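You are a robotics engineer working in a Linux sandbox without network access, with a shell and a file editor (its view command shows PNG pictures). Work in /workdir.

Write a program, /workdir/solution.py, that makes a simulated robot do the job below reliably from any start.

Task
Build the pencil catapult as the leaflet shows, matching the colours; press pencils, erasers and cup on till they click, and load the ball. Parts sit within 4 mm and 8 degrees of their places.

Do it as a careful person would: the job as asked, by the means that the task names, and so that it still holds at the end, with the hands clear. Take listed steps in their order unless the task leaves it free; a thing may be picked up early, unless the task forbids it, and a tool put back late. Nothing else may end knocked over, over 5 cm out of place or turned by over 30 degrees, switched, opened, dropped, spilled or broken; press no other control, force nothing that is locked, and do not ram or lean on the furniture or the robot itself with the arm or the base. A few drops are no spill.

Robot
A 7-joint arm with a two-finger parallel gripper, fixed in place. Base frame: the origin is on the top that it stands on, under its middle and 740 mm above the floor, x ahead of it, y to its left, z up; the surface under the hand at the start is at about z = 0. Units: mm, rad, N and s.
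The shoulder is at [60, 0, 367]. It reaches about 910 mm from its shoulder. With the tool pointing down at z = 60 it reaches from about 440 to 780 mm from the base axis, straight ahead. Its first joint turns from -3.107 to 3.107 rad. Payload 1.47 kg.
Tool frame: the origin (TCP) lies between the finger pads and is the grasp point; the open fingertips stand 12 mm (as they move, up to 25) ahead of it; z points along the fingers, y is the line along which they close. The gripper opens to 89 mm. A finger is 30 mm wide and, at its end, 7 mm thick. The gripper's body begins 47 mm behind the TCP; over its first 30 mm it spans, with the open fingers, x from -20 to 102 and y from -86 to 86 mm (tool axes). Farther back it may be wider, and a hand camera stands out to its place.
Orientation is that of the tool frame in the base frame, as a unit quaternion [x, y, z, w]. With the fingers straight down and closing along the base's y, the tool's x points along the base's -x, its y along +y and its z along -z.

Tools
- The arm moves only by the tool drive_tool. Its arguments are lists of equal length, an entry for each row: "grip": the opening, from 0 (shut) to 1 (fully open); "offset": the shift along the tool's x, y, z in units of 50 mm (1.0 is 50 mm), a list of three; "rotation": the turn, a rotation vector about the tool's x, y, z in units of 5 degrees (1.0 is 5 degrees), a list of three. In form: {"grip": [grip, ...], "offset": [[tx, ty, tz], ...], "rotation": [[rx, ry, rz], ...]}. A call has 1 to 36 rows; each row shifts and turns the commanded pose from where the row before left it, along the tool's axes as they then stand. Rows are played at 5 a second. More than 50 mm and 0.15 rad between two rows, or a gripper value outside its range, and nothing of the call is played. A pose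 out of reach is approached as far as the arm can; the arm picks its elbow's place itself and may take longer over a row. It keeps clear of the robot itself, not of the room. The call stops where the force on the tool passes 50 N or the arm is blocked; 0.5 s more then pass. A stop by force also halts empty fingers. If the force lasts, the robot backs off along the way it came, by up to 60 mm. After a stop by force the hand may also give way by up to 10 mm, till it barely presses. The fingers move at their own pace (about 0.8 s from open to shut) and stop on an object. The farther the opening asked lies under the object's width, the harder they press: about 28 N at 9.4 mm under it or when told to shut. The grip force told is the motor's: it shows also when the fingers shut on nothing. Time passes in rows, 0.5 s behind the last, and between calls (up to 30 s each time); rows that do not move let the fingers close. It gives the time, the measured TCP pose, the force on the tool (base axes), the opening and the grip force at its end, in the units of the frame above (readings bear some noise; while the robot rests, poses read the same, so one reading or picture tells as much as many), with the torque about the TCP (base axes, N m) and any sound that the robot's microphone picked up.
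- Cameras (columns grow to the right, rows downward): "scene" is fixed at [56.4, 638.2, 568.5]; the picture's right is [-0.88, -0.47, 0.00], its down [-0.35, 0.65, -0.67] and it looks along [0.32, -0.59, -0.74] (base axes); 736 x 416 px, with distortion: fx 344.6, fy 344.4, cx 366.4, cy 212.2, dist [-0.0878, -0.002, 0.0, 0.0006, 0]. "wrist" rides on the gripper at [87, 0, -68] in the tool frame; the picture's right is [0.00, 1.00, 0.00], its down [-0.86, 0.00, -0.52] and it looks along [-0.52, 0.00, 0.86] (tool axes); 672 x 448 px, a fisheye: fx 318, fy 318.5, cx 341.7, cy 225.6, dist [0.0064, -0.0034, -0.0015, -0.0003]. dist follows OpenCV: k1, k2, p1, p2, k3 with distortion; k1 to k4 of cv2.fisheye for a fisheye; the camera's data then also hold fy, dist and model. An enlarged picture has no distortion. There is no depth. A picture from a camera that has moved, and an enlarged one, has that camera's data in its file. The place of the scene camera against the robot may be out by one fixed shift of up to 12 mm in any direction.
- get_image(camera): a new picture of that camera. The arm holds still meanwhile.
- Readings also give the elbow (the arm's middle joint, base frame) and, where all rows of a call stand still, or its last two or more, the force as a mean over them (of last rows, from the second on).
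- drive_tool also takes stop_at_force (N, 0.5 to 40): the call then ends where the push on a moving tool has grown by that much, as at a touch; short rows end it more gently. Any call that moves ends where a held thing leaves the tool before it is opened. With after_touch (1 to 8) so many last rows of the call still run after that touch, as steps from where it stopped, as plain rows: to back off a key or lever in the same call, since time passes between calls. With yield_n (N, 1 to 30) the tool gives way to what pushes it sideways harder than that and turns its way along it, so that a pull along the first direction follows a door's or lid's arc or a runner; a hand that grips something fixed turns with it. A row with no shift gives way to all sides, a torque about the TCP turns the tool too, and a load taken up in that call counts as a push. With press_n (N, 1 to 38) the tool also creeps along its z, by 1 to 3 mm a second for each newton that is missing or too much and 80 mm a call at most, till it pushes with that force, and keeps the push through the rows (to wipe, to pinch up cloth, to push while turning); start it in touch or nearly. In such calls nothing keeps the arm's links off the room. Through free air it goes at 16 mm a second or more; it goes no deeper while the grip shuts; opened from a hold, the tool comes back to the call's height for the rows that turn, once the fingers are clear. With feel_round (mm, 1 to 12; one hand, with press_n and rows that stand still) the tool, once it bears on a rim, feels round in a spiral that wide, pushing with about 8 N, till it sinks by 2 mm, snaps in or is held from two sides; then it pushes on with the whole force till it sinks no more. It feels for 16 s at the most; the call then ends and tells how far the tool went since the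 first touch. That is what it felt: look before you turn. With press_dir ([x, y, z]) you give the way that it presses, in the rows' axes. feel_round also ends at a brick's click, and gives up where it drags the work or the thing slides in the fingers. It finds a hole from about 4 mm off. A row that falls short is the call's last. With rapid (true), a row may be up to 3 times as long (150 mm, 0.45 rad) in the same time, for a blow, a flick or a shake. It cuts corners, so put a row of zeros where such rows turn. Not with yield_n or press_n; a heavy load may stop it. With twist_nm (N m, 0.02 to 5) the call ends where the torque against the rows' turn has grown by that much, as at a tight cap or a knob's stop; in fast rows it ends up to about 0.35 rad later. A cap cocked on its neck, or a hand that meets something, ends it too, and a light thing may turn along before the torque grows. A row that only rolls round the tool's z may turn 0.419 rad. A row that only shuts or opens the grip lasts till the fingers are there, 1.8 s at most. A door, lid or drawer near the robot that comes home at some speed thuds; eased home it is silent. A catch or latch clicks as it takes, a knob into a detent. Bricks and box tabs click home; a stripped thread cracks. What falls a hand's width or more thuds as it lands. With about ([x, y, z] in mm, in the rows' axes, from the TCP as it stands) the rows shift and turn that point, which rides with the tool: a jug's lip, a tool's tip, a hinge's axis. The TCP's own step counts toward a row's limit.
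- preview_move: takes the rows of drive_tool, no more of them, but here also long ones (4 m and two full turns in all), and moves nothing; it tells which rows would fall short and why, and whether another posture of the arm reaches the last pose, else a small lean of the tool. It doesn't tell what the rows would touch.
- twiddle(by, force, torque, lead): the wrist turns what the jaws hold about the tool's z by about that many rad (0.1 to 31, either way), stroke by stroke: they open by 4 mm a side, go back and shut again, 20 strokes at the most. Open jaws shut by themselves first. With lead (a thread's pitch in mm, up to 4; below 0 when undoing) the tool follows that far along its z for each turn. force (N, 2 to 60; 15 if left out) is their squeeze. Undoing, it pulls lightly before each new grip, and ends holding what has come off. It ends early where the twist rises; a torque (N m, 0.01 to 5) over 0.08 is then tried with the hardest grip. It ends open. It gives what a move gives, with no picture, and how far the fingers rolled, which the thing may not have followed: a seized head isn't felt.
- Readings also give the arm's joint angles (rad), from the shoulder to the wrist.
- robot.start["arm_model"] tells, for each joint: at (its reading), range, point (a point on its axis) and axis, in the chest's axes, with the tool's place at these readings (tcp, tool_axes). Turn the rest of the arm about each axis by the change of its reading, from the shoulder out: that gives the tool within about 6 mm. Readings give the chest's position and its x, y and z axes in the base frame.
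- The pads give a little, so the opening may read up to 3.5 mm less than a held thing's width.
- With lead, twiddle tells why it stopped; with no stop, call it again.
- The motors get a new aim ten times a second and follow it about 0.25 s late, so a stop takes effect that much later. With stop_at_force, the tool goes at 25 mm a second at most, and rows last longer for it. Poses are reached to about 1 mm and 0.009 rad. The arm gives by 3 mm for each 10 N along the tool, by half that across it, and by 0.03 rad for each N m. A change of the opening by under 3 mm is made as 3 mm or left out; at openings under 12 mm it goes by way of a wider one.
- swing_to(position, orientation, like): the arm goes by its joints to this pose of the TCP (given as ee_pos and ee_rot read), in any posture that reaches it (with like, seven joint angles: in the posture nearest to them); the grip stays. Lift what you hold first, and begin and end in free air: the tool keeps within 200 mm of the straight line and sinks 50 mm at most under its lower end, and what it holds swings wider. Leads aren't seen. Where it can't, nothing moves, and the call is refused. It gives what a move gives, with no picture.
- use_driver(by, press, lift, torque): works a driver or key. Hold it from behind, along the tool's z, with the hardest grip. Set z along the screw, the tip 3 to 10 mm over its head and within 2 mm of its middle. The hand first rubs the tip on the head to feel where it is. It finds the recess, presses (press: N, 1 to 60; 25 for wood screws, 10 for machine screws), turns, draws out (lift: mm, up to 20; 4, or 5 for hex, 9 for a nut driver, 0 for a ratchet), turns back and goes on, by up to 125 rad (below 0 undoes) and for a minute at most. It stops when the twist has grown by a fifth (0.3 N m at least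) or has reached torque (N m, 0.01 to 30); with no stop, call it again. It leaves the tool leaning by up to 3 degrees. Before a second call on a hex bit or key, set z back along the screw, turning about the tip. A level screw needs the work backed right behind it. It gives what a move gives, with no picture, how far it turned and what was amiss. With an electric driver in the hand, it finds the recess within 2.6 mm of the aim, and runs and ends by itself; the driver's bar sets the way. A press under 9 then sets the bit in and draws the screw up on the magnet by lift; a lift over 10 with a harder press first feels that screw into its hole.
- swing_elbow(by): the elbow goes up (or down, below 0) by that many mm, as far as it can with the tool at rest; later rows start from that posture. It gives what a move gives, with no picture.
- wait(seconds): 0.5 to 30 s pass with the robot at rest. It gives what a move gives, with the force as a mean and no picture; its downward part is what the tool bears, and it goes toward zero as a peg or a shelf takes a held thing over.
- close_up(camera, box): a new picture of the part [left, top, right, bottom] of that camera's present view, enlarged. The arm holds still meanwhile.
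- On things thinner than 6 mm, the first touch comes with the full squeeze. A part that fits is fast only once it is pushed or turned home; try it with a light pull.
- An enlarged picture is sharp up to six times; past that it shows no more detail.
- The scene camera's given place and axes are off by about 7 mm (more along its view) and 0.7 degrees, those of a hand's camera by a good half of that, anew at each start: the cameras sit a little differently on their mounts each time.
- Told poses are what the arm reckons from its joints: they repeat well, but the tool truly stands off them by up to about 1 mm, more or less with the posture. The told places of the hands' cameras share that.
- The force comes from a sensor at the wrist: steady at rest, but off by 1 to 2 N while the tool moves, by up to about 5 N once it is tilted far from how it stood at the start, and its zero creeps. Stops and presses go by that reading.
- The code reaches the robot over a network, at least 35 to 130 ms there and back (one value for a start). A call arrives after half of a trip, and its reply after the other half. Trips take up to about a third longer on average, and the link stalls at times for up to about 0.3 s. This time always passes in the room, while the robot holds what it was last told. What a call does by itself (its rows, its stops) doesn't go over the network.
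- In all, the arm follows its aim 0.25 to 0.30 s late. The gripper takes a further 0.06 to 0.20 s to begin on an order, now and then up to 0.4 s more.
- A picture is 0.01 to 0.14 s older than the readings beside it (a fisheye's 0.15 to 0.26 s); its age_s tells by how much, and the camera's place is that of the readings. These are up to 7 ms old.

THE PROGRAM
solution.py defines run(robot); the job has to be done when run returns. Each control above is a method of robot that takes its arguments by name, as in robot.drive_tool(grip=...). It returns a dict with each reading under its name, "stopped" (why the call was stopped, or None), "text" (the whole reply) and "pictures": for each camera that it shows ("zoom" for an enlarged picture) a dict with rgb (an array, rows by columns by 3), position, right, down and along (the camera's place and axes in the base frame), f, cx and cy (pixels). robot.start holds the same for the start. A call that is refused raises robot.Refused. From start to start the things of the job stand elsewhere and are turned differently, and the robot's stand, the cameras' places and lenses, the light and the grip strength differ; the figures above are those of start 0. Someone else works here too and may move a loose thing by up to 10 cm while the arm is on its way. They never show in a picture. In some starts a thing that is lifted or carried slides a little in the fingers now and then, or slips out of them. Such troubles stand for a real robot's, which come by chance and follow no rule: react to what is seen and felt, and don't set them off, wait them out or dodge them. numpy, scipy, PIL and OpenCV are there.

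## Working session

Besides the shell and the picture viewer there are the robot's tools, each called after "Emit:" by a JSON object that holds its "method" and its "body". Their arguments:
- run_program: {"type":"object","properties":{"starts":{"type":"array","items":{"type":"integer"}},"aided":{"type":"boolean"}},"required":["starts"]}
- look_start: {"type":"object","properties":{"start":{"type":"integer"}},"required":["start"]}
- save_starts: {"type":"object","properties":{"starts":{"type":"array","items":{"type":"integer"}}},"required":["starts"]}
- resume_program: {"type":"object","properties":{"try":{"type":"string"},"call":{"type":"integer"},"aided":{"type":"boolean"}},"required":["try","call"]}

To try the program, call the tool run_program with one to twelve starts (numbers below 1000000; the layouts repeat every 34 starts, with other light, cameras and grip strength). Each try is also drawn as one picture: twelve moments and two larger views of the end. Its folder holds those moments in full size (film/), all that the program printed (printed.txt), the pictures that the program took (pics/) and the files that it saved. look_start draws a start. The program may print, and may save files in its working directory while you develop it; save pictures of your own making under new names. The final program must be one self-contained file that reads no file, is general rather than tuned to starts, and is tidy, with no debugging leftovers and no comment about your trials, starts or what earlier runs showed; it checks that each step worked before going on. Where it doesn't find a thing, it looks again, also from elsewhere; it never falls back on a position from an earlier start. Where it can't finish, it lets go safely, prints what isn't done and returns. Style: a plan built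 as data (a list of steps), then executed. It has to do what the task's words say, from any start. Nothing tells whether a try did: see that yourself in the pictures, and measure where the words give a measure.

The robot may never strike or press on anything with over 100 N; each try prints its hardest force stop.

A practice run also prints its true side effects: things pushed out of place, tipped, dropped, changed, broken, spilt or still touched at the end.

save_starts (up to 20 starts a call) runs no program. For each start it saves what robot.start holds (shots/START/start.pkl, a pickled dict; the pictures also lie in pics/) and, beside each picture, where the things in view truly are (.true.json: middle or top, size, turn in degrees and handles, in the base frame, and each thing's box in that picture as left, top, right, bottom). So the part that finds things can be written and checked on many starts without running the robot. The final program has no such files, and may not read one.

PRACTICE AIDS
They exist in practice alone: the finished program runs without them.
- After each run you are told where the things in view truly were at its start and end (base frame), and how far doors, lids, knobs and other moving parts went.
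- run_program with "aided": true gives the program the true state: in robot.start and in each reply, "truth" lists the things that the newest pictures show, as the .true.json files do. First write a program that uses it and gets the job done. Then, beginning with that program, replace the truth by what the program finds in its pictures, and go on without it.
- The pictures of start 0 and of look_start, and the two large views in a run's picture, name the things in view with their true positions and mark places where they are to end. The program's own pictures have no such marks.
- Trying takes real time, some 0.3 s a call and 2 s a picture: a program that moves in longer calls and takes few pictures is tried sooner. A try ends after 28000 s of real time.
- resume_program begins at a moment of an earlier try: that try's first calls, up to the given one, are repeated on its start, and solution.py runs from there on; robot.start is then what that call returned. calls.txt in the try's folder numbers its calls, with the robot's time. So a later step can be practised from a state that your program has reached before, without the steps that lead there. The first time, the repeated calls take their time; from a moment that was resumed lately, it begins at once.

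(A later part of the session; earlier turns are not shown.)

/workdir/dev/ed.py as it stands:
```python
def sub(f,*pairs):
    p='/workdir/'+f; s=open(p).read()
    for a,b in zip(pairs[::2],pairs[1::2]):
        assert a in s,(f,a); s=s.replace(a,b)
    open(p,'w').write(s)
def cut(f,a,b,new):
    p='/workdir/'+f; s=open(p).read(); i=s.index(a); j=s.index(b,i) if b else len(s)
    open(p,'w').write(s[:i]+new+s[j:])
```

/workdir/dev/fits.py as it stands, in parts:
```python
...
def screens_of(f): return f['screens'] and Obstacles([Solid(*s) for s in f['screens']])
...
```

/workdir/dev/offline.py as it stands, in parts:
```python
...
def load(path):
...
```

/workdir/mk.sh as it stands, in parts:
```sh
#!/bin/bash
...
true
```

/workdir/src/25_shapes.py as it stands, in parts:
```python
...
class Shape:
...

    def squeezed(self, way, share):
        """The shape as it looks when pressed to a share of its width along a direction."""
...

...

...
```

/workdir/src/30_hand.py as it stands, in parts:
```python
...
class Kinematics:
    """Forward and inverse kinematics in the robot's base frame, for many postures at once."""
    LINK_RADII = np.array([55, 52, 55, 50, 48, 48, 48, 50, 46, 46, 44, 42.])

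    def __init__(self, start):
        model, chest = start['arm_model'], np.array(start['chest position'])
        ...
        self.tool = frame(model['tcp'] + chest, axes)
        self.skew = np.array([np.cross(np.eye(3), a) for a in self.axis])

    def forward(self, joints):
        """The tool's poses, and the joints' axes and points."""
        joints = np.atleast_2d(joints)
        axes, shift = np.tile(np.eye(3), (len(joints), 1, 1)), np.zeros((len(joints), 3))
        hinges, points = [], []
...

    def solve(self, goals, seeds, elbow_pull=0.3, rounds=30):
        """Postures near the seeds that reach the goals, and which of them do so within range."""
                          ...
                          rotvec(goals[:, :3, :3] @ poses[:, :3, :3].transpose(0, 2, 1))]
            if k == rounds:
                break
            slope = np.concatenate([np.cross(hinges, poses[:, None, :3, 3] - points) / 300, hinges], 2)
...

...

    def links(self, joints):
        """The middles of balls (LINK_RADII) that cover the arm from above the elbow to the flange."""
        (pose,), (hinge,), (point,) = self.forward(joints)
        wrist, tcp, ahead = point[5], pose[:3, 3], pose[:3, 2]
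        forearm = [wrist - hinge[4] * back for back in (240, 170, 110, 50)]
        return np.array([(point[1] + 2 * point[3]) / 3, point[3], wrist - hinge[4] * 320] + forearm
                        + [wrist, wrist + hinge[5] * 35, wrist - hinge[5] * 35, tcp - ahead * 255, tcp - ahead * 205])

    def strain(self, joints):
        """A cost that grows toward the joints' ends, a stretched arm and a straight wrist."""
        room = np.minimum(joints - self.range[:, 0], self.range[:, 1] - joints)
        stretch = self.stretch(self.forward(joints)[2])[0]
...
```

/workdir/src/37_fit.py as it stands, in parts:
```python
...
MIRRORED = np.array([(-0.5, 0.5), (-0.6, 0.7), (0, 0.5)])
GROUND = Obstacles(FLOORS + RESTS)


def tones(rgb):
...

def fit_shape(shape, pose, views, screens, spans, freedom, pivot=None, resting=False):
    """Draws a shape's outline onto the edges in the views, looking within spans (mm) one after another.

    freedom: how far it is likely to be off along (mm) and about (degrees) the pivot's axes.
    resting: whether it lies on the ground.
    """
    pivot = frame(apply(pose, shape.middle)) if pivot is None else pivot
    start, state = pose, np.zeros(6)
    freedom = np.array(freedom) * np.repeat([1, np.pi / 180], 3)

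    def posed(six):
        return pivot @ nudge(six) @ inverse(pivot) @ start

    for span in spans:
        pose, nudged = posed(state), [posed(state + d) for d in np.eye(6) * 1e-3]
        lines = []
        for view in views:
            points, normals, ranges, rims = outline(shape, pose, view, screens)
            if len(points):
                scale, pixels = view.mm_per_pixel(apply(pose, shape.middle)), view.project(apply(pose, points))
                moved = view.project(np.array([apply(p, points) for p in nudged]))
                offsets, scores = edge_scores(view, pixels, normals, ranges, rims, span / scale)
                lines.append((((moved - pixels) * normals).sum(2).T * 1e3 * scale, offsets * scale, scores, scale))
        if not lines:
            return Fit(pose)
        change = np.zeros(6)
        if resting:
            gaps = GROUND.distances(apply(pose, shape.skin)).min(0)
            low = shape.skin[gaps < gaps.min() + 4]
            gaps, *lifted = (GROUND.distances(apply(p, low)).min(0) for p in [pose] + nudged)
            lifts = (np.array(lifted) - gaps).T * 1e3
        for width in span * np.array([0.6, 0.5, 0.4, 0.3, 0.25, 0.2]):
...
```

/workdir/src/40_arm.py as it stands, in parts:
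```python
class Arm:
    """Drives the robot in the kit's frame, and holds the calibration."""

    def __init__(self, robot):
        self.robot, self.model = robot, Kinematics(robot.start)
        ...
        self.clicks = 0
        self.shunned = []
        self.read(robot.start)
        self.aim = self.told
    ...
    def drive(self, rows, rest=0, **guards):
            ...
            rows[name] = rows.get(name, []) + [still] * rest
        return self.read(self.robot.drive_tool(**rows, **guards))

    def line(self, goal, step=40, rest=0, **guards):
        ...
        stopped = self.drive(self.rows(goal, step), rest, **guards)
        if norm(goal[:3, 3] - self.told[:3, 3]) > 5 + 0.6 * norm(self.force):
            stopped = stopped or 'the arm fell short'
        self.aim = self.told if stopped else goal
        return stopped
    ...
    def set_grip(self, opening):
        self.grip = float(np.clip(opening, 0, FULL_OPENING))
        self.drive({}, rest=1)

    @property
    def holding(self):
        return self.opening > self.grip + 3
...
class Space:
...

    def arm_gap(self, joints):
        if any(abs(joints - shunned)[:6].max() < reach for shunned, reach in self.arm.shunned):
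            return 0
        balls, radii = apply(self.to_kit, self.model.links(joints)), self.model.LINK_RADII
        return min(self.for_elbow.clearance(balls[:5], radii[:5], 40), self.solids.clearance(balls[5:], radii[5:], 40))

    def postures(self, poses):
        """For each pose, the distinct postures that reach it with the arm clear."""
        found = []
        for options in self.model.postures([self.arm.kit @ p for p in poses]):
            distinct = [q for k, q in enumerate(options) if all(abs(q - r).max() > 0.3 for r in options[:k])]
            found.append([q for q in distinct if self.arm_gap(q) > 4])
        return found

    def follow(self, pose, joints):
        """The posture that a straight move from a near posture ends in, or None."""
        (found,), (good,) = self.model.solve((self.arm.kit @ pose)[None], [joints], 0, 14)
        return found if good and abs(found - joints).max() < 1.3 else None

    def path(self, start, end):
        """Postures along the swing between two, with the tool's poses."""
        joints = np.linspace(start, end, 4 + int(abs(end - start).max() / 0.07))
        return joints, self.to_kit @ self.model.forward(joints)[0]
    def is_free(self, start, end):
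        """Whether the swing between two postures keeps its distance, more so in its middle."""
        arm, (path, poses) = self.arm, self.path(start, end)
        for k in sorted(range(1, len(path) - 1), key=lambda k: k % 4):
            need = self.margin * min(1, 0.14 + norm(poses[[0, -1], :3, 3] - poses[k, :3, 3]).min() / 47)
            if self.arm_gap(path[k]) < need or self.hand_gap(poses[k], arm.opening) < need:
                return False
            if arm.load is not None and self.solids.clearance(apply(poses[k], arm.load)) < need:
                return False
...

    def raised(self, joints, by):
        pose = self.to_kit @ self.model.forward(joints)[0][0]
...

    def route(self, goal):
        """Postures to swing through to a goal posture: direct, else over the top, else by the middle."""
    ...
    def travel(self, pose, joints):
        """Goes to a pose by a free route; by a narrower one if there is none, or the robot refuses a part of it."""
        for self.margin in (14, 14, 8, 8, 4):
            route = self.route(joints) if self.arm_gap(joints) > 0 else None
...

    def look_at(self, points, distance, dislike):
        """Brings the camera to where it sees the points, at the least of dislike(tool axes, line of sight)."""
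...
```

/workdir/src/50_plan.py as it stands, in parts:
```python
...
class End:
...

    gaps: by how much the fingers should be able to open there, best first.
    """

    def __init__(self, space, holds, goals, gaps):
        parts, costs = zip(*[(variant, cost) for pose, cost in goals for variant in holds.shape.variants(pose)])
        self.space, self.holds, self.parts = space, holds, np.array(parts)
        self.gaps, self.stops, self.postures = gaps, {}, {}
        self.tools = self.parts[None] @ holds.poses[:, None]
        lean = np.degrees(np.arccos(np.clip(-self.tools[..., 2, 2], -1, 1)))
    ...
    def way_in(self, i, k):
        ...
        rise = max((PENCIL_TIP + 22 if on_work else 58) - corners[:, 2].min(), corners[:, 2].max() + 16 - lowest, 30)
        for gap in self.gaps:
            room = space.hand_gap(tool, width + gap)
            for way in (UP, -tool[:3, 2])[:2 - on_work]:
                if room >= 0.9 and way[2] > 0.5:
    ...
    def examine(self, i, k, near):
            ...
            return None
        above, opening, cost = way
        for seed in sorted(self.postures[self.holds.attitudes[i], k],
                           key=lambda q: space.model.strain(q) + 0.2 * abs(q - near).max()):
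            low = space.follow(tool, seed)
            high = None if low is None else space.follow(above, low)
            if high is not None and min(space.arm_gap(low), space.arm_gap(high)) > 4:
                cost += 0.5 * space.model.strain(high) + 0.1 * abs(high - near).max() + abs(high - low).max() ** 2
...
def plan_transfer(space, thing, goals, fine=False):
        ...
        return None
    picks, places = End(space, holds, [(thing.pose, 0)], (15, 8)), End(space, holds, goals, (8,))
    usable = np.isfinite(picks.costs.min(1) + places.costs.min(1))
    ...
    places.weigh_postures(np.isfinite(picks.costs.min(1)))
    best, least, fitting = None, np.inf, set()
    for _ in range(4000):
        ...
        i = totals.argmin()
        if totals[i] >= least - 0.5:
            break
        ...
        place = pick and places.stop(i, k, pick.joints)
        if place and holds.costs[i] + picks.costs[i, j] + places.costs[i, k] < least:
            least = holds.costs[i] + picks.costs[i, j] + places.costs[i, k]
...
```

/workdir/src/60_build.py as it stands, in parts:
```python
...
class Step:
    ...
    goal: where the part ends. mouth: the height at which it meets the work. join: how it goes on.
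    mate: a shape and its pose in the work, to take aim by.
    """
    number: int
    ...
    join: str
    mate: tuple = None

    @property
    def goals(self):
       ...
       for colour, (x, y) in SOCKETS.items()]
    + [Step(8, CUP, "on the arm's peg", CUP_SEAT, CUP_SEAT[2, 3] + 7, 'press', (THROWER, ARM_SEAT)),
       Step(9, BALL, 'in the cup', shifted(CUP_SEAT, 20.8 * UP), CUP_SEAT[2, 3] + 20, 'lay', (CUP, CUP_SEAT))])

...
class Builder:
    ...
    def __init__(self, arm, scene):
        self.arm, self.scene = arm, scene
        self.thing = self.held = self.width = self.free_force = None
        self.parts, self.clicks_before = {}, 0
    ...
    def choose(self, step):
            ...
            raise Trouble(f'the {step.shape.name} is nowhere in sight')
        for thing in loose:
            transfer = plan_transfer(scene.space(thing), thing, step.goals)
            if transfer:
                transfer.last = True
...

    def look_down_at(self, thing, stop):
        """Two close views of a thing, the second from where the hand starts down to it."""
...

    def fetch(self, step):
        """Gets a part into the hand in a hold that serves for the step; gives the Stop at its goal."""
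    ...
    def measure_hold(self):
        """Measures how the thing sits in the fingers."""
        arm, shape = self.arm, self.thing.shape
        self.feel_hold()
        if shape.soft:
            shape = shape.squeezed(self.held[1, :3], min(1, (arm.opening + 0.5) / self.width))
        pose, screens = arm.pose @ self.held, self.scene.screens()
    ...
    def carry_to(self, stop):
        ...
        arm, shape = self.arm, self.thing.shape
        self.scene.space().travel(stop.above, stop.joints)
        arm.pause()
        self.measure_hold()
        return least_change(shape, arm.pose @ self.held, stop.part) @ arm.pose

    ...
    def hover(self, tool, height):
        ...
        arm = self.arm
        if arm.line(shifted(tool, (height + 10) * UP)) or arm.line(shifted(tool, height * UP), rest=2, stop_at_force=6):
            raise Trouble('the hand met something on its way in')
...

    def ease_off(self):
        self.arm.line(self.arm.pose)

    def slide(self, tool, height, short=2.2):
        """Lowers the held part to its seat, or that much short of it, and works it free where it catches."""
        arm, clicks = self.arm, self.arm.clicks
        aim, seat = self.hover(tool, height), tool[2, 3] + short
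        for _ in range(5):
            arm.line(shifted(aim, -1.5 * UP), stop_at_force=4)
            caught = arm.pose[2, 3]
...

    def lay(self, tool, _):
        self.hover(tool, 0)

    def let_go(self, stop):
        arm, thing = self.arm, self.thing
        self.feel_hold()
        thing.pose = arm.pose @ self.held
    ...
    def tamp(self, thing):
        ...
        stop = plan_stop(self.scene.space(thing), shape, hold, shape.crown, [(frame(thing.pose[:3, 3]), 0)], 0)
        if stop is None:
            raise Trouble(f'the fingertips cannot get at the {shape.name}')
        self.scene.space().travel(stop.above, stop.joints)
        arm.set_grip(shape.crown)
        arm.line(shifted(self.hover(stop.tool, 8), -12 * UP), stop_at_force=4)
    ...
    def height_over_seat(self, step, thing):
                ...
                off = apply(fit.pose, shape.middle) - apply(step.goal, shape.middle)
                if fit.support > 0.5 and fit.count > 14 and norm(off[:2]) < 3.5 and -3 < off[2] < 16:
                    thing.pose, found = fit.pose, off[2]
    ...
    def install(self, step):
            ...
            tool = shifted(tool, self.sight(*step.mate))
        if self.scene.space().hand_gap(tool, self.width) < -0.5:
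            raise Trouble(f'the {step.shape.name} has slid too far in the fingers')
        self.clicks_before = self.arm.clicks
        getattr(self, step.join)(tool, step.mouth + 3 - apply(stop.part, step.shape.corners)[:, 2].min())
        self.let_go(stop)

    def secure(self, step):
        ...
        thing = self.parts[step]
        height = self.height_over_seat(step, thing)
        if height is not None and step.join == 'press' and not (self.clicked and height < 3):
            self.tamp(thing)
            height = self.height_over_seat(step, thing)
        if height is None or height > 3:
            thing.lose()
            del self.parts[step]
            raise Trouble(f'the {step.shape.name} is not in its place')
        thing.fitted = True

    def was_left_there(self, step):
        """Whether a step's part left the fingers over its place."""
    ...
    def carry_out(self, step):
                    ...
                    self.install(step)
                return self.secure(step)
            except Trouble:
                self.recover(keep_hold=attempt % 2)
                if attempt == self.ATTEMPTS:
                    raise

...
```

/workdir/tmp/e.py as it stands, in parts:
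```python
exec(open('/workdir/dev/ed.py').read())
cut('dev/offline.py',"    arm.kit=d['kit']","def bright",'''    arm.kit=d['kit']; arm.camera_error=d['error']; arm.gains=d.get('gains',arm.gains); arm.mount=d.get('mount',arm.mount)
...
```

View /workdir/tmp/m.png

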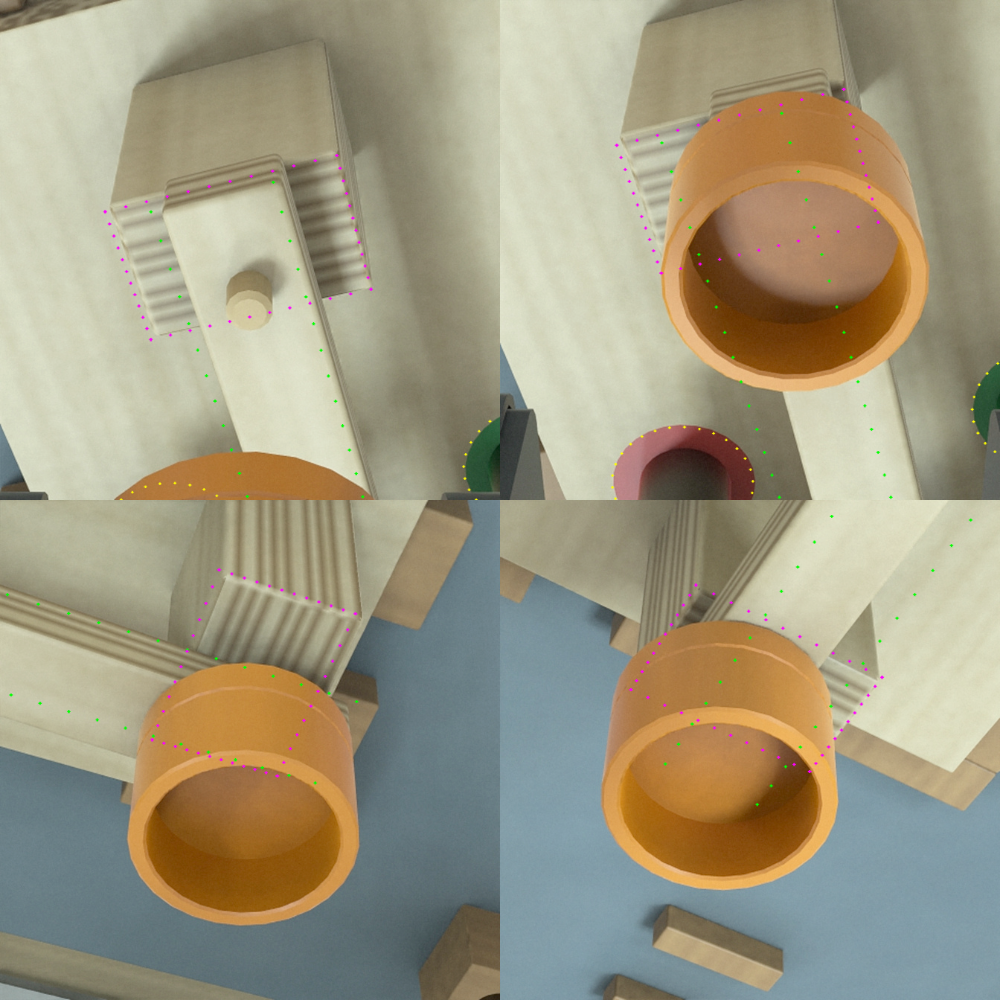

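```bash
cd /workdir && cat > tmp/e1.py <<'E'
exec(open('/workdir/dev/ed.py').read())
# ---- kinematics: the shoulder's housing
cut('src/30_hand.py','    def links(self, joints):','    def strain(self','''    def links(self, joints):
        """The middles of balls (LINK_RADII) that cover the arm from the elbow to the flange, and their gap to the shoulder."""
        (pose,), (hinge,), (point,) = self.forward(joints)
        wrist, tcp, ahead = point[5], pose[:3, 3], pose[:3, 2]
        forearm = [wrist - hinge[4] * back for back in (240, 170, 110, 50)]
        balls = np.array([(point[1] + 2 * point[3]) / 3, point[3], wrist - hinge[4] * 320] + forearm
                         + [wrist, wrist + hinge[5] * 35, wrist - hinge[5] * 35, tcp - ahead * 255, tcp - ahead * 205])
        return balls, min((norm(balls - point[1] - hinge[1] * out) - self.LINK_RADII - radius)[4:].min()
                          for out, radius in self.SHOULDER)

''')
sub('src/30_hand.py',"46, 46, 44, 42.])\n","46, 46, 44, 42.])\n    SHOULDER = ((60, 80), (120, 35))\n")
# ---- arm
sub('src/40_arm.py',
"        self.shunned = []\n","        self.shunned, self.fell_short = [], False\n",
"        return self.read(self.robot.drive_tool(**rows, **guards))\n",
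"""        stopped = self.read(self.robot.drive_tool(**rows, **guards))
        self.aim = self.told if stopped else self.aim
        return stopped
""",
"""        if norm(goal[:3, 3] - self.told[:3, 3]) > 5 + 0.6 * norm(self.force):
            stopped = stopped or 'the arm fell short'
""","""        if not stopped and norm(goal[:3, 3] - self.told[:3, 3]) > 5 + 0.6 * norm(self.force):
            stopped, self.fell_short = 'the arm fell short', True
""",
"""        self.drive({}, rest=1)

    @property
    def holding""","""        return self.drive({}, rest=1)

    @property
    def holding""")
cut('src/40_arm.py','    def arm_gap(self, joints):','    def follow(self','''    def arm_gap(self, joints):
        (balls, own), radii = self.model.links(joints), self.model.LINK_RADII
        balls = apply(self.to_kit, balls)
        return min(own, self.for_elbow.clearance(balls[:5], radii[:5], 40), self.solids.clearance(balls[5:], radii[5:], 40))

    def serves(self, joints, gap=4):
        """Whether a posture keeps the arm clear, and away from those that the robot could not take."""
        return all(abs(joints - shunned)[:6].max() > reach for shunned, reach in self.arm.shunned) and self.arm_gap(joints) > gap

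    def sees(self, pose, points):
        """Whether the hand camera has most of some points in sight with the tool at a pose."""
        return self.solids.hides(apply(pose, self.arm.mount[:3, 3]), points).mean() < 0.4

    def postures(self, poses):
        """For each pose, the distinct postures that reach it with the arm clear."""
        found = []
        for options in self.model.postures([self.arm.kit @ p for p in poses]):
            distinct = [q for k, q in enumerate(options) if all(abs(q - r).max() > 0.3 for r in options[:k])]
            found.append([q for q in distinct if self.serves(q)])
        return found

''')
sub('src/40_arm.py',
"""        arm, (path, poses) = self.arm, self.path(start, end)
        for k in""","""        arm, (path, poses) = self.arm, self.path(start, end)
        for shunned, reach in arm.shunned:
            apart = abs(path - shunned)[:, :6].max(1)
            if apart.min() < min(reach, 0.9 * apart[0]):
                return False
        for k in""")
cut('src/40_arm.py','    def raised(self','    def route(self','''    def ways_up(self, pose, by):
        """Poses above a pose: straight up, and also toward the middle of the arm's reach."""
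        outward = (pose[:3, 3] - self.to_kit[:3, 3]) * [1, 1, 0]
        return [shifted(pose, by * (UP + slant * np.sign(480 - norm(outward)) * unit(outward))) for slant in (0, 0.5, -0.5)]

    def raised(self, joints, by):
        for pose in self.ways_up(self.to_kit @ self.model.forward(joints)[0][0], by):
            found = self.follow(pose, joints)
            if found is not None and self.serves(found) and self.is_free(joints, found):
                return found
        return None

    def step_clear(self):
        """Moves straight up and toward the middle of the arm's reach, where more ways are open."""
        arm = self.arm
        goal = self.ways_up(arm.pose, 90)[1]
        if arm.pose[2, 3] < 300 and all(self.hand_gap(pose, arm.opening) > 3 for pose in np.linspace(arm.pose, goal, 8)[1:]):
            arm.line(goal, stop_at_force=6)

''')
cut('src/40_arm.py','        for self.margin in (14, 14, 8','    def look_at(','''        for attempt, self.margin in enumerate((14, 14, 8, 14, 8, 4)):
            if not self.serves(joints, 0):
                break
            if attempt == 3:
                self.step_clear()
            route = self.route(joints)
            if route and all(self.move(stop, pose if stop is joints else None) for stop in route):
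                return
        if abs(joints - self.arm.joints)[:6].max() > 0.25:
            self.arm.shunned.append((joints, 0.15))
        raise Trouble('no free way to the next pose')

''')
# ---- planner
sub('src/50_plan.py',
"""    gaps: by how much the fingers should be able to open there, best first.
    \"\"\"

    def __init__(self, space, holds, goals, gaps):""","""    gaps: by how much the fingers should be able to open there, best first.
    must_see: whether the camera should have the part in sight from above.
    \"\"\"

    def __init__(self, space, holds, goals, gaps, must_see=False):""",
"        self.gaps, self.stops, self.postures = gaps, {}, {}\n","        self.gaps, self.must_see, self.stops, self.postures = gaps, must_see, {}, {}\n",
"""        for gap in self.gaps:
            room = space.hand_gap(tool, width + gap)
""","""        shut = min(space.hand_gap(tool, opening) for opening in {width, self.holds.shape.squeezed_width(width)})
        for gap in self.gaps:
            room = min(shut, space.hand_gap(tool, width + gap))
""",
"""        above, opening, cost = way
""","""        above, opening, cost = way
        cost += 1.5 * (self.must_see and not space.sees(above, apply(self.parts[k], self.holds.shape.corners)))
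""",
"if high is not None and min(space.arm_gap(low), space.arm_gap(high)) > 4:","if high is not None and space.serves(low) and space.serves(high):",
"picks, places = End(space, holds, [(thing.pose, 0)], (15, 8)), End","picks, places = End(space, holds, [(thing.pose, 0)], (15, 8), True), End")
sub('src/25_shapes.py','''    def squeezed(self, way, share):''','''    def squeezed_width(self, width):
        return width - min(8, 0.3 * width) * self.soft

    def squeezed(self, way, share):''')
# ---- fit: play of the earlier close view
cut('src/37_fit.py','def fit_shape(','        change = np.zeros(6)','''def fit_shape(shape, pose, views, screens, spans, freedom, pivot=None, resting=False):
    """Draws a shape's outline onto the edges in the views, looking within spans (mm) one after another.

    freedom: how far it is likely to be off along (mm) and about (degrees) the pivot's axes.
    resting: whether it lies on the ground.
    Of two close views the first may shift a little, since the arm's errors vary with its posture.
    """
    pivot = frame(apply(pose, shape.middle)) if pivot is None else pivot
    start, state = pose, np.zeros(8)
    freedom = np.r_[freedom[:3], np.radians(freedom[3:]), VIEW_PLAY, VIEW_PLAY]

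    def posed(state):
        return pivot @ nudge(state[:6]) @ inverse(pivot) @ start

    for span in spans:
        pose, nudged = posed(state), [posed(state + d) for d in np.eye(6, 8) * 1e-3]
        lines = []
        for view in views:
            points, normals, ranges, rims = outline(shape, pose, view, screens)
            if len(points):
                scale, pixels = view.mm_per_pixel(apply(pose, shape.middle)), view.project(apply(pose, points))
                moved = view.project(np.array([apply(p, points) for p in nudged]))
                shifts = view is not views[-1] and not view.fisheye
                offsets, scores = edge_scores(view, pixels + shifts * state[6:] / scale, normals, ranges, rims, span / scale)
                slopes = np.c_[((moved - pixels) * normals).sum(2).T * 1e3 * scale, shifts * normals]
                lines.append((slopes, offsets * scale, scores, scale))
        if not lines:
            return Fit(pose)
''')
sub('src/37_fit.py','change = np.zeros(6)','change = np.zeros(8)',
"lifts = (np.array(lifted) - gaps).T * 1e3","lifts = (np.array(lifted + [gaps, gaps]) - gaps).T * 1e3",
"GROUND = Obstacles(FLOORS + RESTS)\n","GROUND = Obstacles(FLOORS + RESTS)\nVIEW_PLAY = 0.35\n")
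E
python3 tmp/e1.py && cat dev/refit.py dev/fits.py
```

```text
__n=__name__; __name__='x'
exec(open('/workdir/dev/fits.py').read())
arm,views,d=load('/workdir/runs/'+sys.argv[1]); ims=[]; size=int(os.environ.get('S',320))
for k in sys.argv[2].split(','):
    f=d['fits'][int(k)]; sh=SH[f['shape']]; r=fit_shape(sh,f['start'],[views[n] for n in f['views']],screens_of(f),f['spans'],f['freedom'],f['pivot'],f['resting'])
    P=frame(apply(f['start'],sh.middle)) if f['pivot'] is None else f['pivot']; dd=inverse(P)@least_change(sh,f['start'],r.pose)@P
    print(k,f['who'],sh.name,f'{r.support:.2f}/{r.worst:.2f}',r.count,dd[:3,3],np.degrees(rotvec(dd[:3,:3])),r.pose[:3,3])
    for n in f['views']:
        im=overlay(views[n],sh,r.pose,screens_of(f),size,10); cv2.putText(im,f"{k} {f['who']} v{n}",(4,14),0,0.45,(255,0,255),1); ims.append(im)
tile(ims,int(os.environ.get('C',4)))
exec(open('/workdir/dev/offline.py').read())
SH={s.name:s for s in [v for v in list(globals().values()) if isinstance(v,Shape)]+list(PENCIL.values())+list(ERASER.values())+[x for v in list(globals().values()) if isinstance(v,dict) for x in v.values() if isinstance(x,Shape)]}
def screens_of(f): return f['screens'] and Obstacles([Solid(*s) for s in f['screens']])
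if __name__=='__main__':
    arm,views,d=load('/workdir/runs/'+sys.argv[1]); ims=[]; size=int(os.environ.get('S',320))
    for k in sys.argv[2].split(','):
        if k[0]=='v': v=views[int(k[1:])]; im=bright(v); ims.append(cv2.resize(im,(size,size*im.shape[0]//im.shape[1]),interpolation=cv2.INTER_AREA)); continue
        f=d['fits'][int(k)]
        for n in f['views']:
            im=overlay(views[n],SH[f['shape']],f['pose'],screens_of(f),size,10); cv2.putText(im,f"{k} {f['who']} v{n}",(4,14),0,0.45,(255,0,255),1); ims.append(im)
    tile(ims,int(os.environ.get('C',4)))
```

```bash
cd /workdir && export OMP_NUM_THREADS=1 && cat > tmp/a.py <<'E'
__name__='x'
exec(open('/workdir/dev/fits.py').read())
rows=[]
for s in range(12):
    arm,views,d=load(f'/workdir/runs/021_start{s}'); seen={}
    for k,f in enumerate(d['fits']):
        if f['who']=='measure' and tuple(f['views']) not in seen: seen[tuple(f['views'])]=(k,f)
    for k,f in seen.values():
        sh=SH[f['shape']]; vs=[views[n] for n in f['views']]; res=[]
        for VIEW_PLAY in (0.001,0.35):
            res.append(fit_shape(sh,f['start'],vs,screens_of(f),f['spans'],f['freedom'],f['pivot'],f['resting']))
        rows.append((s,k,sh.name,res[0].support,res[0].worst,res[1].support,res[1].worst,apply(res[1].pose,sh.middle)-apply(res[0].pose,sh.middle)))
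a=np.array([r[3:7] for r in rows]); print(len(a),a.mean(0),np.percentile(a,5,axis=0)); print(np.abs([r[7] for r in rows]).mean(0),np.abs([r[7] for r in rows]).max(0))
for r in rows:
    if min(r[4],r[6])<0.55 or norm(r[7])>1: print(r[:3],np.array(r[3:7]),r[7])
E
time python3 tmp/a.py
```

```text
245 [0.88 0.83 0.91 0.89] [0. 0. 0. 0.]
[0.19 0.17 0.05] [0.81 1.05 0.57]
(0, 86, 'red eraser') [0.71 0.37 1.   1.  ] [-0.16  0.71  0.  ]
(2, 27, 'tube') [0.84 0.41 0.99 0.98] [ 0.04 -0.1   0.25]
(2, 31, 'tube') [0.83 0.4  1.   1.  ] [ 0.04 -0.13 -0.02]
(2, 35, 'tube') [0 0 0 0] [0. 0. 0.]
(2, 55, 'tube') [1. 0. 1. 0.] [-0.    0.01 -0.01]
(2, 56, 'tube') [0 0 0 0] [0. 0. 0.]
(2, 76, 'tube') [0 0 0 0] [0. 0. 0.]
(2, 96, 'tube') [1. 0. 1. 0.] [-0.01 -0.02  0.02]
(2, 97, 'tube') [0 0 0 0] [0. 0. 0.]
(2, 117, 'tube') [1. 0. 1. 0.] [ 0. -0. -0.]
(2, 118, 'tube') [0 0 0 0] [0. 0. 0.]
(3, 32, 'tube') [0 0 0 0] [0. 0. 0.]
(3, 52, 'tube') [0 0 0 0] [0. 0. 0.]
(3, 72, 'tube') [0 0 0 0] [0. 0. 0.]
(3, 92, 'tube') [0 0 0 0] [0. 0. 0.]
(3, 112, 'tube') [0 0 0 0] [0. 0. 0.]
(3, 132, 'tube') [0 0 0 0] [0. 0. 0.]
(3, 152, 'tube') [0 0 0 0] [0. 0. 0.]
(3, 172, 'tube') [0 0 0 0] [0. 0. 0.]
(4, 29, 'tube') [0.61 0.3  0.82 0.75] [ 0.37  1.02 -0.03]
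(4, 49, 'tube') [0.68 0.45 0.83 0.77] [0.36 0.64 0.  ]
(4, 132, 'yellow eraser') [0.77 0.5  1.   1.  ] [-0.63  0.07  0.  ]
(5, 181, 'ball') [0.67 0.48 0.81 0.75] [-0.01 -0.06 -0.  ]
(7, 68, 'green eraser') [0.79 0.55 1.   1.  ] [-0.75 -0.13 -0.02]
(8, 28, 'tube') [0.76 0.48 0.99 0.99] [ 0.5   1.05 -0.02]
(8, 82, 'blue eraser') [0.71 0.32 0.98 0.96] [-0.75 -0.19 -0.03]
(8, 114, 'blue eraser') [0.72 0.34 0.99 0.98] [-0.76 -0.34 -0.06]
(8, 156, 'yellow eraser') [0.69 0.34 1.   1.  ] [-0.47  0.85  0.03]
(11, 75, 'yellow eraser') [0.01 0.   0.01 0.  ] [ 0. -0.  0.]
real	0m12.931s
user	0m12.604s
sys	0m0.304s
```

```bash
cd /workdir && cat > tmp/e2.py <<'E'
exec(open('/workdir/dev/ed.py').read())
sub('src/40_arm.py',"        self.shunned, self.fell_short = [], False\n","        self.shunned = []\n",
"""        if not stopped and norm(goal[:3, 3] - self.told[:3, 3]) > 5 + 0.6 * norm(self.force):
            stopped, self.fell_short = 'the arm fell short', True
""","""        if norm(goal[:3, 3] - self.told[:3, 3]) > 5 + 0.6 * norm(self.force):
            stopped = stopped or self.FELL_SHORT
""",
'''holds the calibration."""
''','''holds the calibration."""
    FELL_SHORT = 'the arm fell short'
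''')
f='src/60_build.py'
sub(f,"""    mate: a shape and its pose in the work, to take aim by.
""","""    mate: a shape and its pose in the work, to take aim by. on_arm: whether it swivels with the throwing arm.
""","    mate: tuple = None\n","    mate: tuple = None\n    on_arm: bool = False\n",
"'press', (THROWER, ARM_SEAT)),","'press', (THROWER, ARM_SEAT), True),","'lay', (CUP, CUP_SEAT))])","'lay', (CUP, CUP_SEAT), True)])",
"self.thing = self.held = self.width = self.free_force = None","self.thing = self.held = self.width = self.stop = self.free_force = None",
"""        for thing in loose:
            scene.inspect(thing)
        raise""","""        self.arm.shunned.clear()
        for thing in loose:
            scene.inspect(thing)
        raise""")
cut(f,'    def look_down_at(','    def fetch(','''    def approach(self, pose, **options):
        """A straight move at the present Stop, which is shunned from now on if the arm cannot make it."""
        stopped = self.arm.line(pose, **options)
        if stopped == Arm.FELL_SHORT:
            self.arm.shunned.append((self.stop.joints, 0.2))
        return stopped

    def measure_on_the_way(self, thing, stop):
        """Goes to over a Stop and measures the thing there in two close views, the second from that pose if it shows."""
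        arm, scene, self.stop = self.arm, self.scene, stop
        space, around, corners = scene.space(), scene.space(thing), apply(thing.pose, thing.shape.corners)
        if not around.sees(stop.above, corners):
            scene.inspect(thing)
            scene.space().travel(stop.above, stop.joints)
            arm.set_grip(stop.opening)
            return
        for side, up in ((60, 35), (-60, 35), (40, 15), (-40, 15), (0, 0)):
            aside = shifted(stop.above, side * unit(stop.above[:3, 1] * [1, 1, 0]) + up * UP)
            joints = space.follow(aside, stop.joints)
            if joints is not None and (not side or space.hand_gap(aside, stop.opening) > 8 and space.serves(joints, 8)
                                       and around.sees(aside, corners) and space.is_free(joints, stop.joints)):
                break
        space.travel(aside, joints)
        arm.set_grip(stop.opening)
        first = arm.close_up(corners)
        if self.approach(stop.above, rest=1):
            raise Trouble('the hand did not get there')
        scene.check(arm.picture(), thing)
        scene.measure(thing, [first, arm.close_up(corners)])

    def pick_up(self, transfer):
        """Measures a thing and takes it; False if what was seen calls for a new plan."""
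        arm, scene, thing, pick, width = self.arm, self.scene, transfer.thing, transfer.pick, transfer.width
        before, lost, shape = thing.pose, len(scene.missing()), thing.shape
        self.measure_on_the_way(thing, pick)
        change = least_change(shape, before, thing.pose)
        tool, space = change @ pick.tool, scene.space(thing)
        if (len(scene.missing()) > lost or norm(tool[:3, 3] - pick.tool[:3, 3]) > 5 or norm(rotvec(change[:3, :3])) > 0.12
                or min(space.hand_gap(tool, opening) for opening in (pick.opening, shape.squeezed_width(width))) < 0.2):
            return False
        rise = pick.above[:3, 3] - pick.tool[:3, 3]
        above, in_work = shifted(tool, rise), over_work(apply(thing.pose, shape.corners))
        if self.approach(above) or self.approach(tool, stop_at_force=6):
            arm.line(above)
            raise Trouble(f'the fingers met something beside the {shape.name}')
        off, self.free_force = inverse(arm.pose) @ tool, arm.force
        arm.set_grip(width - 14)
        if not arm.holding or arm.opening > width + 2.5:
            arm.set_grip(pick.opening)
            arm.line(above)
            raise Trouble(f'the {shape.name} was not gripped')
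        self.thing, self.width = thing, width
        self.held = frame(off[:3, 3] * [1, 0, 1]) @ inverse(pick.tool) @ pick.part
        arm.load = apply(self.held, shape.skin)
        thing.lose()
        if in_work and (arm.line(shifted(tool, 5 * unit(rise)), stop_at_force=8) or self.push[2] < -1.8):
            arm.line(tool, stop_at_force=5)
            self.let_go(pick)
            raise Trouble(f'the {shape.name} is stuck in the work')
        if arm.line(shifted(tool, 22 * unit(rise)), stop_at_force=20) or arm.line(above):
            raise Trouble(f'the {shape.name} did not come up')
        self.feel_hold()
        return True

''')
sub(f,"""        arm, shape = self.arm, self.thing.shape
        self.scene.space().travel(stop.above, stop.joints)
        arm.pause()
""","""        arm, shape = self.arm, self.thing.shape
        self.go_over(stop)
        arm.pause()
""",
"""    def approach(self, pose""","""    def go_over(self, stop):
        self.stop = stop
        self.scene.space().travel(stop.above, stop.joints)

    def approach(self, pose""",
"""            scene.space().travel(stop.above, stop.joints)
            arm.set_grip(stop.opening)
            return
""","""            self.go_over(stop)
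            arm.set_grip(stop.opening)
            return
""",
"if arm.line(shifted(tool, (height + 10) * UP)) or arm.line(shifted(tool, height * UP), rest=2, stop_at_force=6):",
"if self.approach(shifted(tool, (height + 10) * UP)) or self.approach(shifted(tool, height * UP), rest=2, stop_at_force=6):",
"""    def ease_off(self):
        self.arm.line(self.arm.pose)
""","""    def ease_off(self):
        self.arm.line(self.arm.pose)
        if self.free_force is not None and 2 < self.push[2] < 12:
            self.arm.line(shifted(self.arm.commanded, 0.35 * self.push[2] * UP))
""",
"""        arm, clicks = self.arm, self.arm.clicks
        aim, seat = self.hover""","""        arm, clicks = self.arm, self.arm.clicks
        if self.scene.space().hand_gap(tool, self.width) < -0.5:
            raise Trouble(f'the {self.thing.shape.name} has slid too far in the fingers')
        aim, seat = self.hover""",
"""    def lay(self, tool, _):
        self.hover(tool, 0)
""","""    def lay(self, tool, _):
        \"\"\"Comes down as far toward a pose as leaves the fingers room to open.\"\"\"
        space = self.scene.space()
        self.hover(tool, next((height for height in range(12) if all(
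            space.hand_gap(shifted(tool, height * UP), opening) > 2.5 for opening in (self.width, self.stop.opening))), 12))
""",
"""        self.scene.space().travel(stop.above, stop.joints)
        arm.set_grip(shape.crown)
""","""        self.go_over(stop)
        arm.set_grip(shape.crown)
""",
"""        if self.scene.space().hand_gap(tool, self.width) < -0.5:
            raise Trouble(f'the {step.shape.name} has slid too far in the fingers')
""","",
"norm(off[:2]) < 3.5 and -3","norm(off[:2]) < (9 if step.on_arm else 3.5) and -3",
"""            height = self.height_over_seat(step, thing)
        if height is None or height > 3:
""","""            height = self.height_over_seat(step, thing)
        if height is None and step.join == 'press' and self.clicked:
            thing.lose()
            self.scene.find(thing)
            if thing.pose is None or norm(thing.place - apply(step.goal, step.shape.middle)) < 12:
                thing.pose, height = step.goal, 0
        if height is None or height > 3:
""",
"""    def was_left_there(""","""    def line_up(self):
        \"\"\"Nudges the cup back over the post, from both sides, if the throwing arm has swivelled.\"\"\"
        arm, (step, cup) = self.arm, next(item for item in self.parts.items() if item[0].shape is CUP)
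        riders = [thing for on, thing in self.parts.items() if on.on_arm]
        for _ in range(3):
            if self.height_over_seat(step, cup) is None or abs(cup.pose[0, 3]) < 2.5:
                return
            width = CUP.grips[0].width
            stop = plan_stop(self.scene.space(*riders), replace(CUP, spins=2), frame(30 * UP, pointing_down(90)), width,
                             step.goals, 26)
            if stop is None:
                return
            self.go_over(stop)
            arm.set_grip(stop.opening)
            if not self.approach(stop.tool, stop_at_force=5):
                arm.set_grip(width + 1)
                arm.set_grip(stop.opening)
            arm.line(stop.above, step=20, rest=1)

    def was_left_there(""",
"""        self.clicks_before = self.arm.clicks
        for attempt in""","""        self.clicks_before = self.arm.clicks
        self.arm.shunned.clear()
        for attempt in""",
"""                return self.secure(step)
""","""                self.secure(step)
                if step.on_arm:
                    self.line_up()
                return
""",
"""        if stop is None:
            raise Trouble(f'the {self.thing.shape.name} cannot be put there in this hold')
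""","""        if stop is None:
            self.arm.shunned.clear()
            raise Trouble(f'the {self.thing.shape.name} cannot be put there in this hold')
""")
E
python3 tmp/e2.py && ./mk.sh && cat dev/plantest.py dev/detect.py; ls tmp/det*.pkl
```

```text
_n=__name__; __name__='x'; exec(open('/workdir/dev/detect.py').read()); __name__=_n
import time
def test(run,only=None):
    arm,views,d=survey(int(run)); scene=Scene(arm); b=Builder(arm,scene); scene.find=scene.inspect=lambda t: None; arm.joints=np.array([1,0.3,0,2.2,0,0.8,0.])
    for t,p in zip(scene.things,pickle.load(open(f'/workdir/tmp/det{run}.pkl','rb'))['things']): t.pose=p if p is None or p[2,2]>-0.8 or t.shape is not CUP else p@t.shape.about_middle(turn(EX,180))
    scene.things=[t for t in scene.things if t.pose is not None]
    out=[]
    for step in PLAN:
        loose=[t for t in scene.things if t.shape is step.shape and not t.fitted]
        if not loose: out.append(f'{step.shape.name} MISSING'); continue
        thing=min(loose,key=lambda t: norm(t.place-step.goal[:3,3])); keep=[(t,t.pose) for t in loose]
        for _ in range(4 if not os.environ.get('ONLY') or str(step.number) in os.environ['ONLY'] else 0):
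            t=time.time()
            try: p=b.choose(step)
            except Trouble:
                for tt,pp in keep: tt.pose=pp
                out.append(f"\n   **{step.shape.name} NONE at {thing.place.round()} base {apply(arm.kit,thing.place).round()} axis {thing.pose[:3,2].round(2)} {time.time()-t:.1f}s\n"); break
            thing=p.thing; dt=time.time()-t
            out.append('' if p.last and p.cost<9 and dt<5 and _==0 else f"{'' if p.last else 'RE:'}{thing.place[:2].round()}{step.shape.name[:1]}{step.shape.name.split()[-1][:2]} {angle(p.pick.tool[:3,2],-UP):.0f}/{angle(p.place.tool[:3,2],-UP):.0f} c{p.cost:.0f}"+(f' {dt:.0f}s' if dt>3 else '')); arm.joints=p.place.joints; thing.pose=p.place.part
            if p.last: break
        thing.pose,thing.fitted=step.goal,True
    print(run.split('/')[-1],'|'.join(o for o in out if o),flush=True)
if __name__=='__main__':
    for r in sys.argv[1:]: test(r)
exec(open('/workdir/dev/offline.py').read())
import json,time
NAMES={'black spacer tube':'tube','notched bearing block':'block','white keeper bar':'keeper','throwing arm':'throwing arm','cork ball':'ball','orange throwing cup':'cup'}
def truth(s):
    out=[]
    for f in glob.glob(f'/workdir/shots/{s%34}/pics/*.true.json'):
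        for t in json.load(open(f))['things']:
            n=t['name']; n=NAMES.get(n) or (n.replace('jumbo ','').replace('cap ','') if 'pencil' in n or 'eraser' in n else None)
            m=np.array(t['centre'],float)
            if n and not any(n==a and norm(m-b)<3 for a,b,_ in out): out.append((n,m,t))
    return out
def survey(s):
    run=[r for r in (f'/workdir/runs/{p}_start{s}' for p in SURV) if os.path.exists(r+'/rec.pkl')][0]
    arm,views,d=load(run)
    k0=[k for k,v in enumerate(views) if v.clock>0 and norm(v.eye-(0,-25,52))<230][0]; views=views[k0:]; vs=views[:4]
    arm.camera_error=np.eye(4); calibrate(arm,vs); calibrate(arm,vs,True)
    arm.told=d['views'][-1]['tool']
    return arm,[v for v in views if v.fisheye],d
SURV=os.environ.get('SURV','022 021 020 011').split()
def detect(s):
    arm,views,d=survey(s); scene=Scene(arm); t=time.time()
    scene.search(views[:11],*WORK_AREA); m1=[t.shape.name for t in scene.missing()]
    if m1 and len(views)>11: scene.search(views[:18],*WORK_AREA)
    out=[]
    T=truth(s)
    for n,m,tt in T:
        c=[(norm(apply(arm.kit,x.place)+[0,0,0.7]-m),x) for x in scene.things if x.shape.name==n and x.pose is not None]
        e,x=min(c,key=lambda a:a[0]) if c else (99,None)
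        if e>2.5 and not (n=='throwing arm' and e<6): out.append(f"{n}@{apply(inverse(arm.kit),m).round()} e={e:.1f}")
    sup={x:fit_shape(x.shape,x.pose,views[:11],scene.screens(x),(1.2,),(.3,.3,.3,1,1,1)).support for x in scene.things if x.pose is not None}; out+=[f'LOW {x.shape.name}{x.place.round()}{u:.2f}' for x,u in sup.items() if u<0.76]
    odd=[f'{x.shape.name}{x.place.round()}z{x.pose[2,2]:.2f}' for x in scene.things if x.pose is not None and (0.08<abs(x.pose[2,2])<0.98 or (x.pose[2,2]<-0.9 and not x.shape.reversible and x.shape is not BALL) or (not x.shape.round and abs(x.pose[2,2])<0.9))]
    print(s,f'{time.time()-t:.0f}s T{len(T)} miss1',m1,'miss2',[t.shape.name for t in scene.missing()],out,'ODD',odd,flush=True)
    pickle.dump(dict(kit=arm.kit,error=arm.camera_error,things=[t.pose for t in scene.things]),open(f'/workdir/tmp/det{s}.pkl','wb'))
    return arm,views,scene
if __name__=='__main__':
    for s in sys.argv[1:]: detect(int(s))
tmp/det0.pkl
tmp/det1.pkl
tmp/det10.pkl
tmp/det11.pkl
tmp/det12.pkl
tmp/det13.pkl
tmp/det2.pkl
tmp/det3.pkl
tmp/det4.pkl
tmp/det5.pkl
tmp/det6.pkl
tmp/det7.pkl
tmp/det8.pkl
tmp/det9.pkl
```

```bash
cd /workdir && export OMP_NUM_THREADS=1 && (python3 dev/plantest.py 0 1 2 3 4 5 6 > tmp/p1.txt 2>&1 & python3 dev/plantest.py 7 8 9 10 11 12 13 > tmp/p2.txt 2>&1; wait); cat tmp/p1.txt tmp/p2.txt | sed 's/  */ /g'
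```

```text
0 RE:[-128. 157.]ger 0/0 c10 39s|[-260. 130.]ger 60/30 c6|RE:[-137. -213.]rer 30/0 c10 37s|[-260. 130.]rer 45/45 c6
1 [ -73. -275.]rer 15/75 c13
2 [-192. 182.]ger 45/45 c10
3 [-89. 193.]ttu 15/15 c2 5s|RE:[-138. -217.]rer 38/8 c14 42s|[-125. 385.]rer 60/30 c6
4 [ -8. 314.]ttu 14/15 c2 6s|RE:[ -99. -133.]ber 30/0 c11 35s|[-215. 385.]ber 60/30 c6|[-137. 202.]ger 60/30 c10|RE:[ -91. -219.]rer 15/15 c11 35s|[-245. 280.]rer 45/45 c6
5 [122. 278.]ttu 15/15 c2 5s|[-67. 314.]ttu 14/15 c2 5s|RE:[ -57. -135.]ber 8/7 c12 39s|[-260. 355.]ber 60/30 c6|[ -89. -250.]rer 15/75 c13
6 [ -8. 291.]ttu 15/15 c2 5s|RE:[-107. -224.]rer 15/15 c10 34s|[-260. 235.]rer 45/45 c6
7 [-68. 293.]ttu 14/15 c2 6s|RE:[-182. 190.]ger 0/0 c10 37s|[-260. 355.]ger 60/30 c6
8 [-10. 264.]ttu 14/15 c2 5s|RE:[-109. -296.]rer 30/0 c11 31s|[-260. 250.]rer 60/30 c6
9 RE:[-117. -301.]rer 30/30 c11 35s|[-245. 220.]rer 45/45 c6
10 [ 118. -283.]ttu 14/15 c2 5s|[-120. -144.]ber 15/75 c10|RE:[-186. 202.]ger 0/0 c9 33s|[-260. 295.]ger 60/30 c6|RE:[-110. -290.]rer 30/30 c11 32s|[-245. 175.]rer 45/45 c6
11 
12 RE:[-112. -120.]ber 15/15 c8 32s|[-260. 250.]ber 60/30 c6|RE:[-94. 219.]yer 0/0 c8 33s|[-260. 250.]yer 60/30 c6|RE:[-128. -271.]rer 53/8 c14 34s|[-260. 250.]rer 60/30 c6
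13 [ -95. -348.]ttu 46/45 c5 5s|[-45. 332.]ttu 12/15 c2 6s|RE:[-108. -240.]rer 30/30 c11 33s|[-245. 280.]rer 45/45 c6
```

```bash
cd /workdir && export OMP_NUM_THREADS=1 && python3 -m cProfile -s cumtime dev/plantest.py 9 2>&1 | head -48 | cut -c1-150
```

```text
9 RE:[-117. -301.]rer 30/30 c11 38s|[-245.  220.]rer 45/45 c6
         42892968 function calls (42781481 primitive calls) in 61.217 seconds

   Ordered by: cumulative time

   ncalls  tottime  percall  cumtime  percall filename:lineno(function)
    531/1    0.007    0.000   61.220   61.220 {built-in method builtins.exec}
        1    0.008    0.008   61.220   61.220 plantest.py:1(<module>)
        1    0.001    0.001   60.804   60.804 plantest.py:3(test)
       20    0.006    0.000   59.104    2.955 60_build.py:68(choose)
       39    0.049    0.001   59.064    1.514 50_plan.py:150(plan_transfer)
    15292    0.028    0.000   44.642    0.003 50_plan.py:89(stop)
    10014    0.047    0.000   44.614    0.004 50_plan.py:122(examine)
        1    0.001    0.001   37.228   37.228 50_plan.py:203(plan_regrip)
      2/1    0.007    0.003   35.705   35.705 50_plan.py:208(stage)
     5184    2.628    0.001   24.412    0.005 30_hand.py:78(solve)
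    10014    0.136    0.000   20.861    0.002 50_plan.py:101(way_in)
    42071    0.154    0.000   20.668    0.000 30_hand.py:41(clearance)
    40769    0.020    0.000   20.186    0.000 40_arm.py:117(hand_gap)
   148592    1.230    0.000   19.938    0.000 10_geometry.py:156(clearance)
     5106    0.031    0.000   19.645    0.004 40_arm.py:141(follow)
   135416   13.179    0.000   17.721    0.000 30_hand.py:64(forward)
325262/230884    0.074    0.000   15.285    0.000 {built-in method builtins.min}
   246168   10.493    0.000   14.413    0.000 10_geometry.py:138(distances)
       78    0.103    0.001   10.133    0.130 50_plan.py:80(weigh_postures)
    28405    0.011    0.000   10.111    0.000 50_plan.py:108(<genexpr>)
    51612    0.296    0.000    6.491    0.000 30_hand.py:131(strain)
  1181833    5.258    0.000    5.258    0.000 {method 'reduce' of 'numpy.ufunc' objects}
       78    0.099    0.001    5.011    0.064 30_hand.py:105(postures)
    79008    1.507    0.000    4.729    0.000 10_geometry.py:64(rotvec)
   277912    0.145    0.000    3.982    0.000 {built-in method builtins.all}
    13513    0.008    0.000    3.747    0.000 50_plan.py:115(<genexpr>)
   249890    3.676    0.000    3.742    0.000 10_geometry.py:135(local)
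      117    0.196    0.002    3.224    0.028 50_plan.py:64(__init__)
      191    1.502    0.008    2.943    0.015 10_geometry.py:146(nearest)
    74335    1.058    0.000    2.811    0.000 numeric.py:1556(cross)
   231630    0.151    0.000    2.364    0.000 10_geometry.py:43(norm)
   243576    0.713    0.000    2.236    0.000 _linalg.py:2623(norm)
  1407574    1.529    0.000    2.086    0.000 _twodim_base_impl.py:176(eye)
    79301    0.991    0.000    1.961    0.000 numeric.py:2373(isclose)
   150901    0.057    0.000    1.878    0.000 {method 'mean' of 'numpy.ndarray' objects}
   150902    0.344    0.000    1.822    0.000 _methods.py:117(_mean)
        1    0.004    0.004    1.696    1.696 <string>:12(survey)
   223005    0.442    0.000    1.570    0.000 numeric.py:1482(moveaxis)
   271208    1.199    0.000    1.410    0.000 shape_base.py:380(stack)
     4718    0.008    0.000    1.322    0.000 40_arm.py:125(serves)
     4718    0.019    0.000    1.311    0.000 40_arm.py:120(arm_gap)
    73824    0.784    0.000    1.298    0.000 _linalg.py:382(solve)
```

```bash
cd /workdir && export OMP_NUM_THREADS=1 && cat > tmp/e3.py <<'E'
exec(open('/workdir/dev/ed.py').read())
sub('src/30_hand.py',"            if k == rounds:\n","            if k == rounds or not elbow_pull and abs(error).max() < 1e-4:\n",
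"        self.skew = np.array([np.cross(np.eye(3), a) for a in self.axis])\n","        self.skew = np.array([np.cross(np.eye(3), a) for a in self.axis])\n")
cut('src/30_hand.py',"        joints = np.atleast_2d(joints)\n","    def solve(","""        by = (np.atleast_2d(joints) - self.at)[:, :, None, None]
        turns = np.eye(3) + np.sin(by) * self.skew + (1 - np.cos(by)) * (self.skew @ self.skew)
        chain = np.zeros((len(by), 8, 4, 4)) + np.eye(4)
        chain[:, 1:, :3, :3], chain[:, 1:, :3, 3] = turns, self.point - (turns @ self.point[..., None])[..., 0]
        for k in range(2, 8):
            chain[:, k] = chain[:, k - 1] @ chain[:, k]
        hinges, points = ((chain[:, :7, :3, :3] @ vectors[..., None])[..., 0] for vectors in (self.axis, self.point))
        return chain[:, 7] @ self.tool, hinges, points + chain[:, :7, :3, 3]

""")
sub('src/50_plan.py',"best, least, fitting = None, np.inf, set()","best, least, slack, fitting = None, np.inf, 0.5, set()",
"if totals[i] >= least - 0.5:","if totals[i] >= least - slack:",
"""        if place and holds.costs[i]""","""        slack += 0.015 * bool(place)
        if place and holds.costs[i]""")
E
python3 tmp/e3.py && (python3 dev/plantest.py 0 2 3 4 5 > tmp/p1.txt 2>&1 & python3 dev/plantest.py 9 10 12 13 > tmp/p2.txt 2>&1; wait); cat tmp/p1.txt tmp/p2.txt | sed 's/  */ /g'
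```

```text
0 RE:[-128. 157.]ger 0/0 c10 22s|[-260. 130.]ger 60/30 c6|RE:[-137. -213.]rer 30/0 c10 21s|[-260. 130.]rer 45/45 c6
2 [-192. 182.]ger 45/45 c10
3 RE:[-138. -217.]rer 38/8 c14 26s|[-125. 385.]rer 60/30 c6
4 RE:[ -99. -133.]ber 30/0 c11 24s|[-215. 385.]ber 60/30 c6|[-137. 202.]ger 60/30 c10|RE:[ -91. -219.]rer 15/15 c11 24s|[-245. 280.]rer 45/45 c6
5 RE:[ -57. -135.]ber 8/7 c12 32s|[-260. 355.]ber 60/30 c6|[ -89. -250.]rer 15/75 c13
9 RE:[-117. -301.]rer 30/30 c11 21s|[-245. 220.]rer 45/45 c6
10 [-120. -144.]ber 15/75 c10|RE:[-186. 202.]ger 0/0 c9 19s|[-260. 295.]ger 60/30 c6|RE:[-110. -290.]rer 30/30 c11 21s|[-245. 175.]rer 45/45 c6
12 RE:[-112. -120.]ber 15/15 c8 22s|[-260. 250.]ber 60/30 c6|RE:[-94. 219.]yer 0/0 c8 23s|[-260. 250.]yer 60/30 c6|RE:[-128. -271.]rer 53/8 c14 26s|[-260. 250.]rer 60/30 c6
13 RE:[-108. -240.]rer 30/30 c11 22s|[-245. 280.]rer 45/45 c6
```

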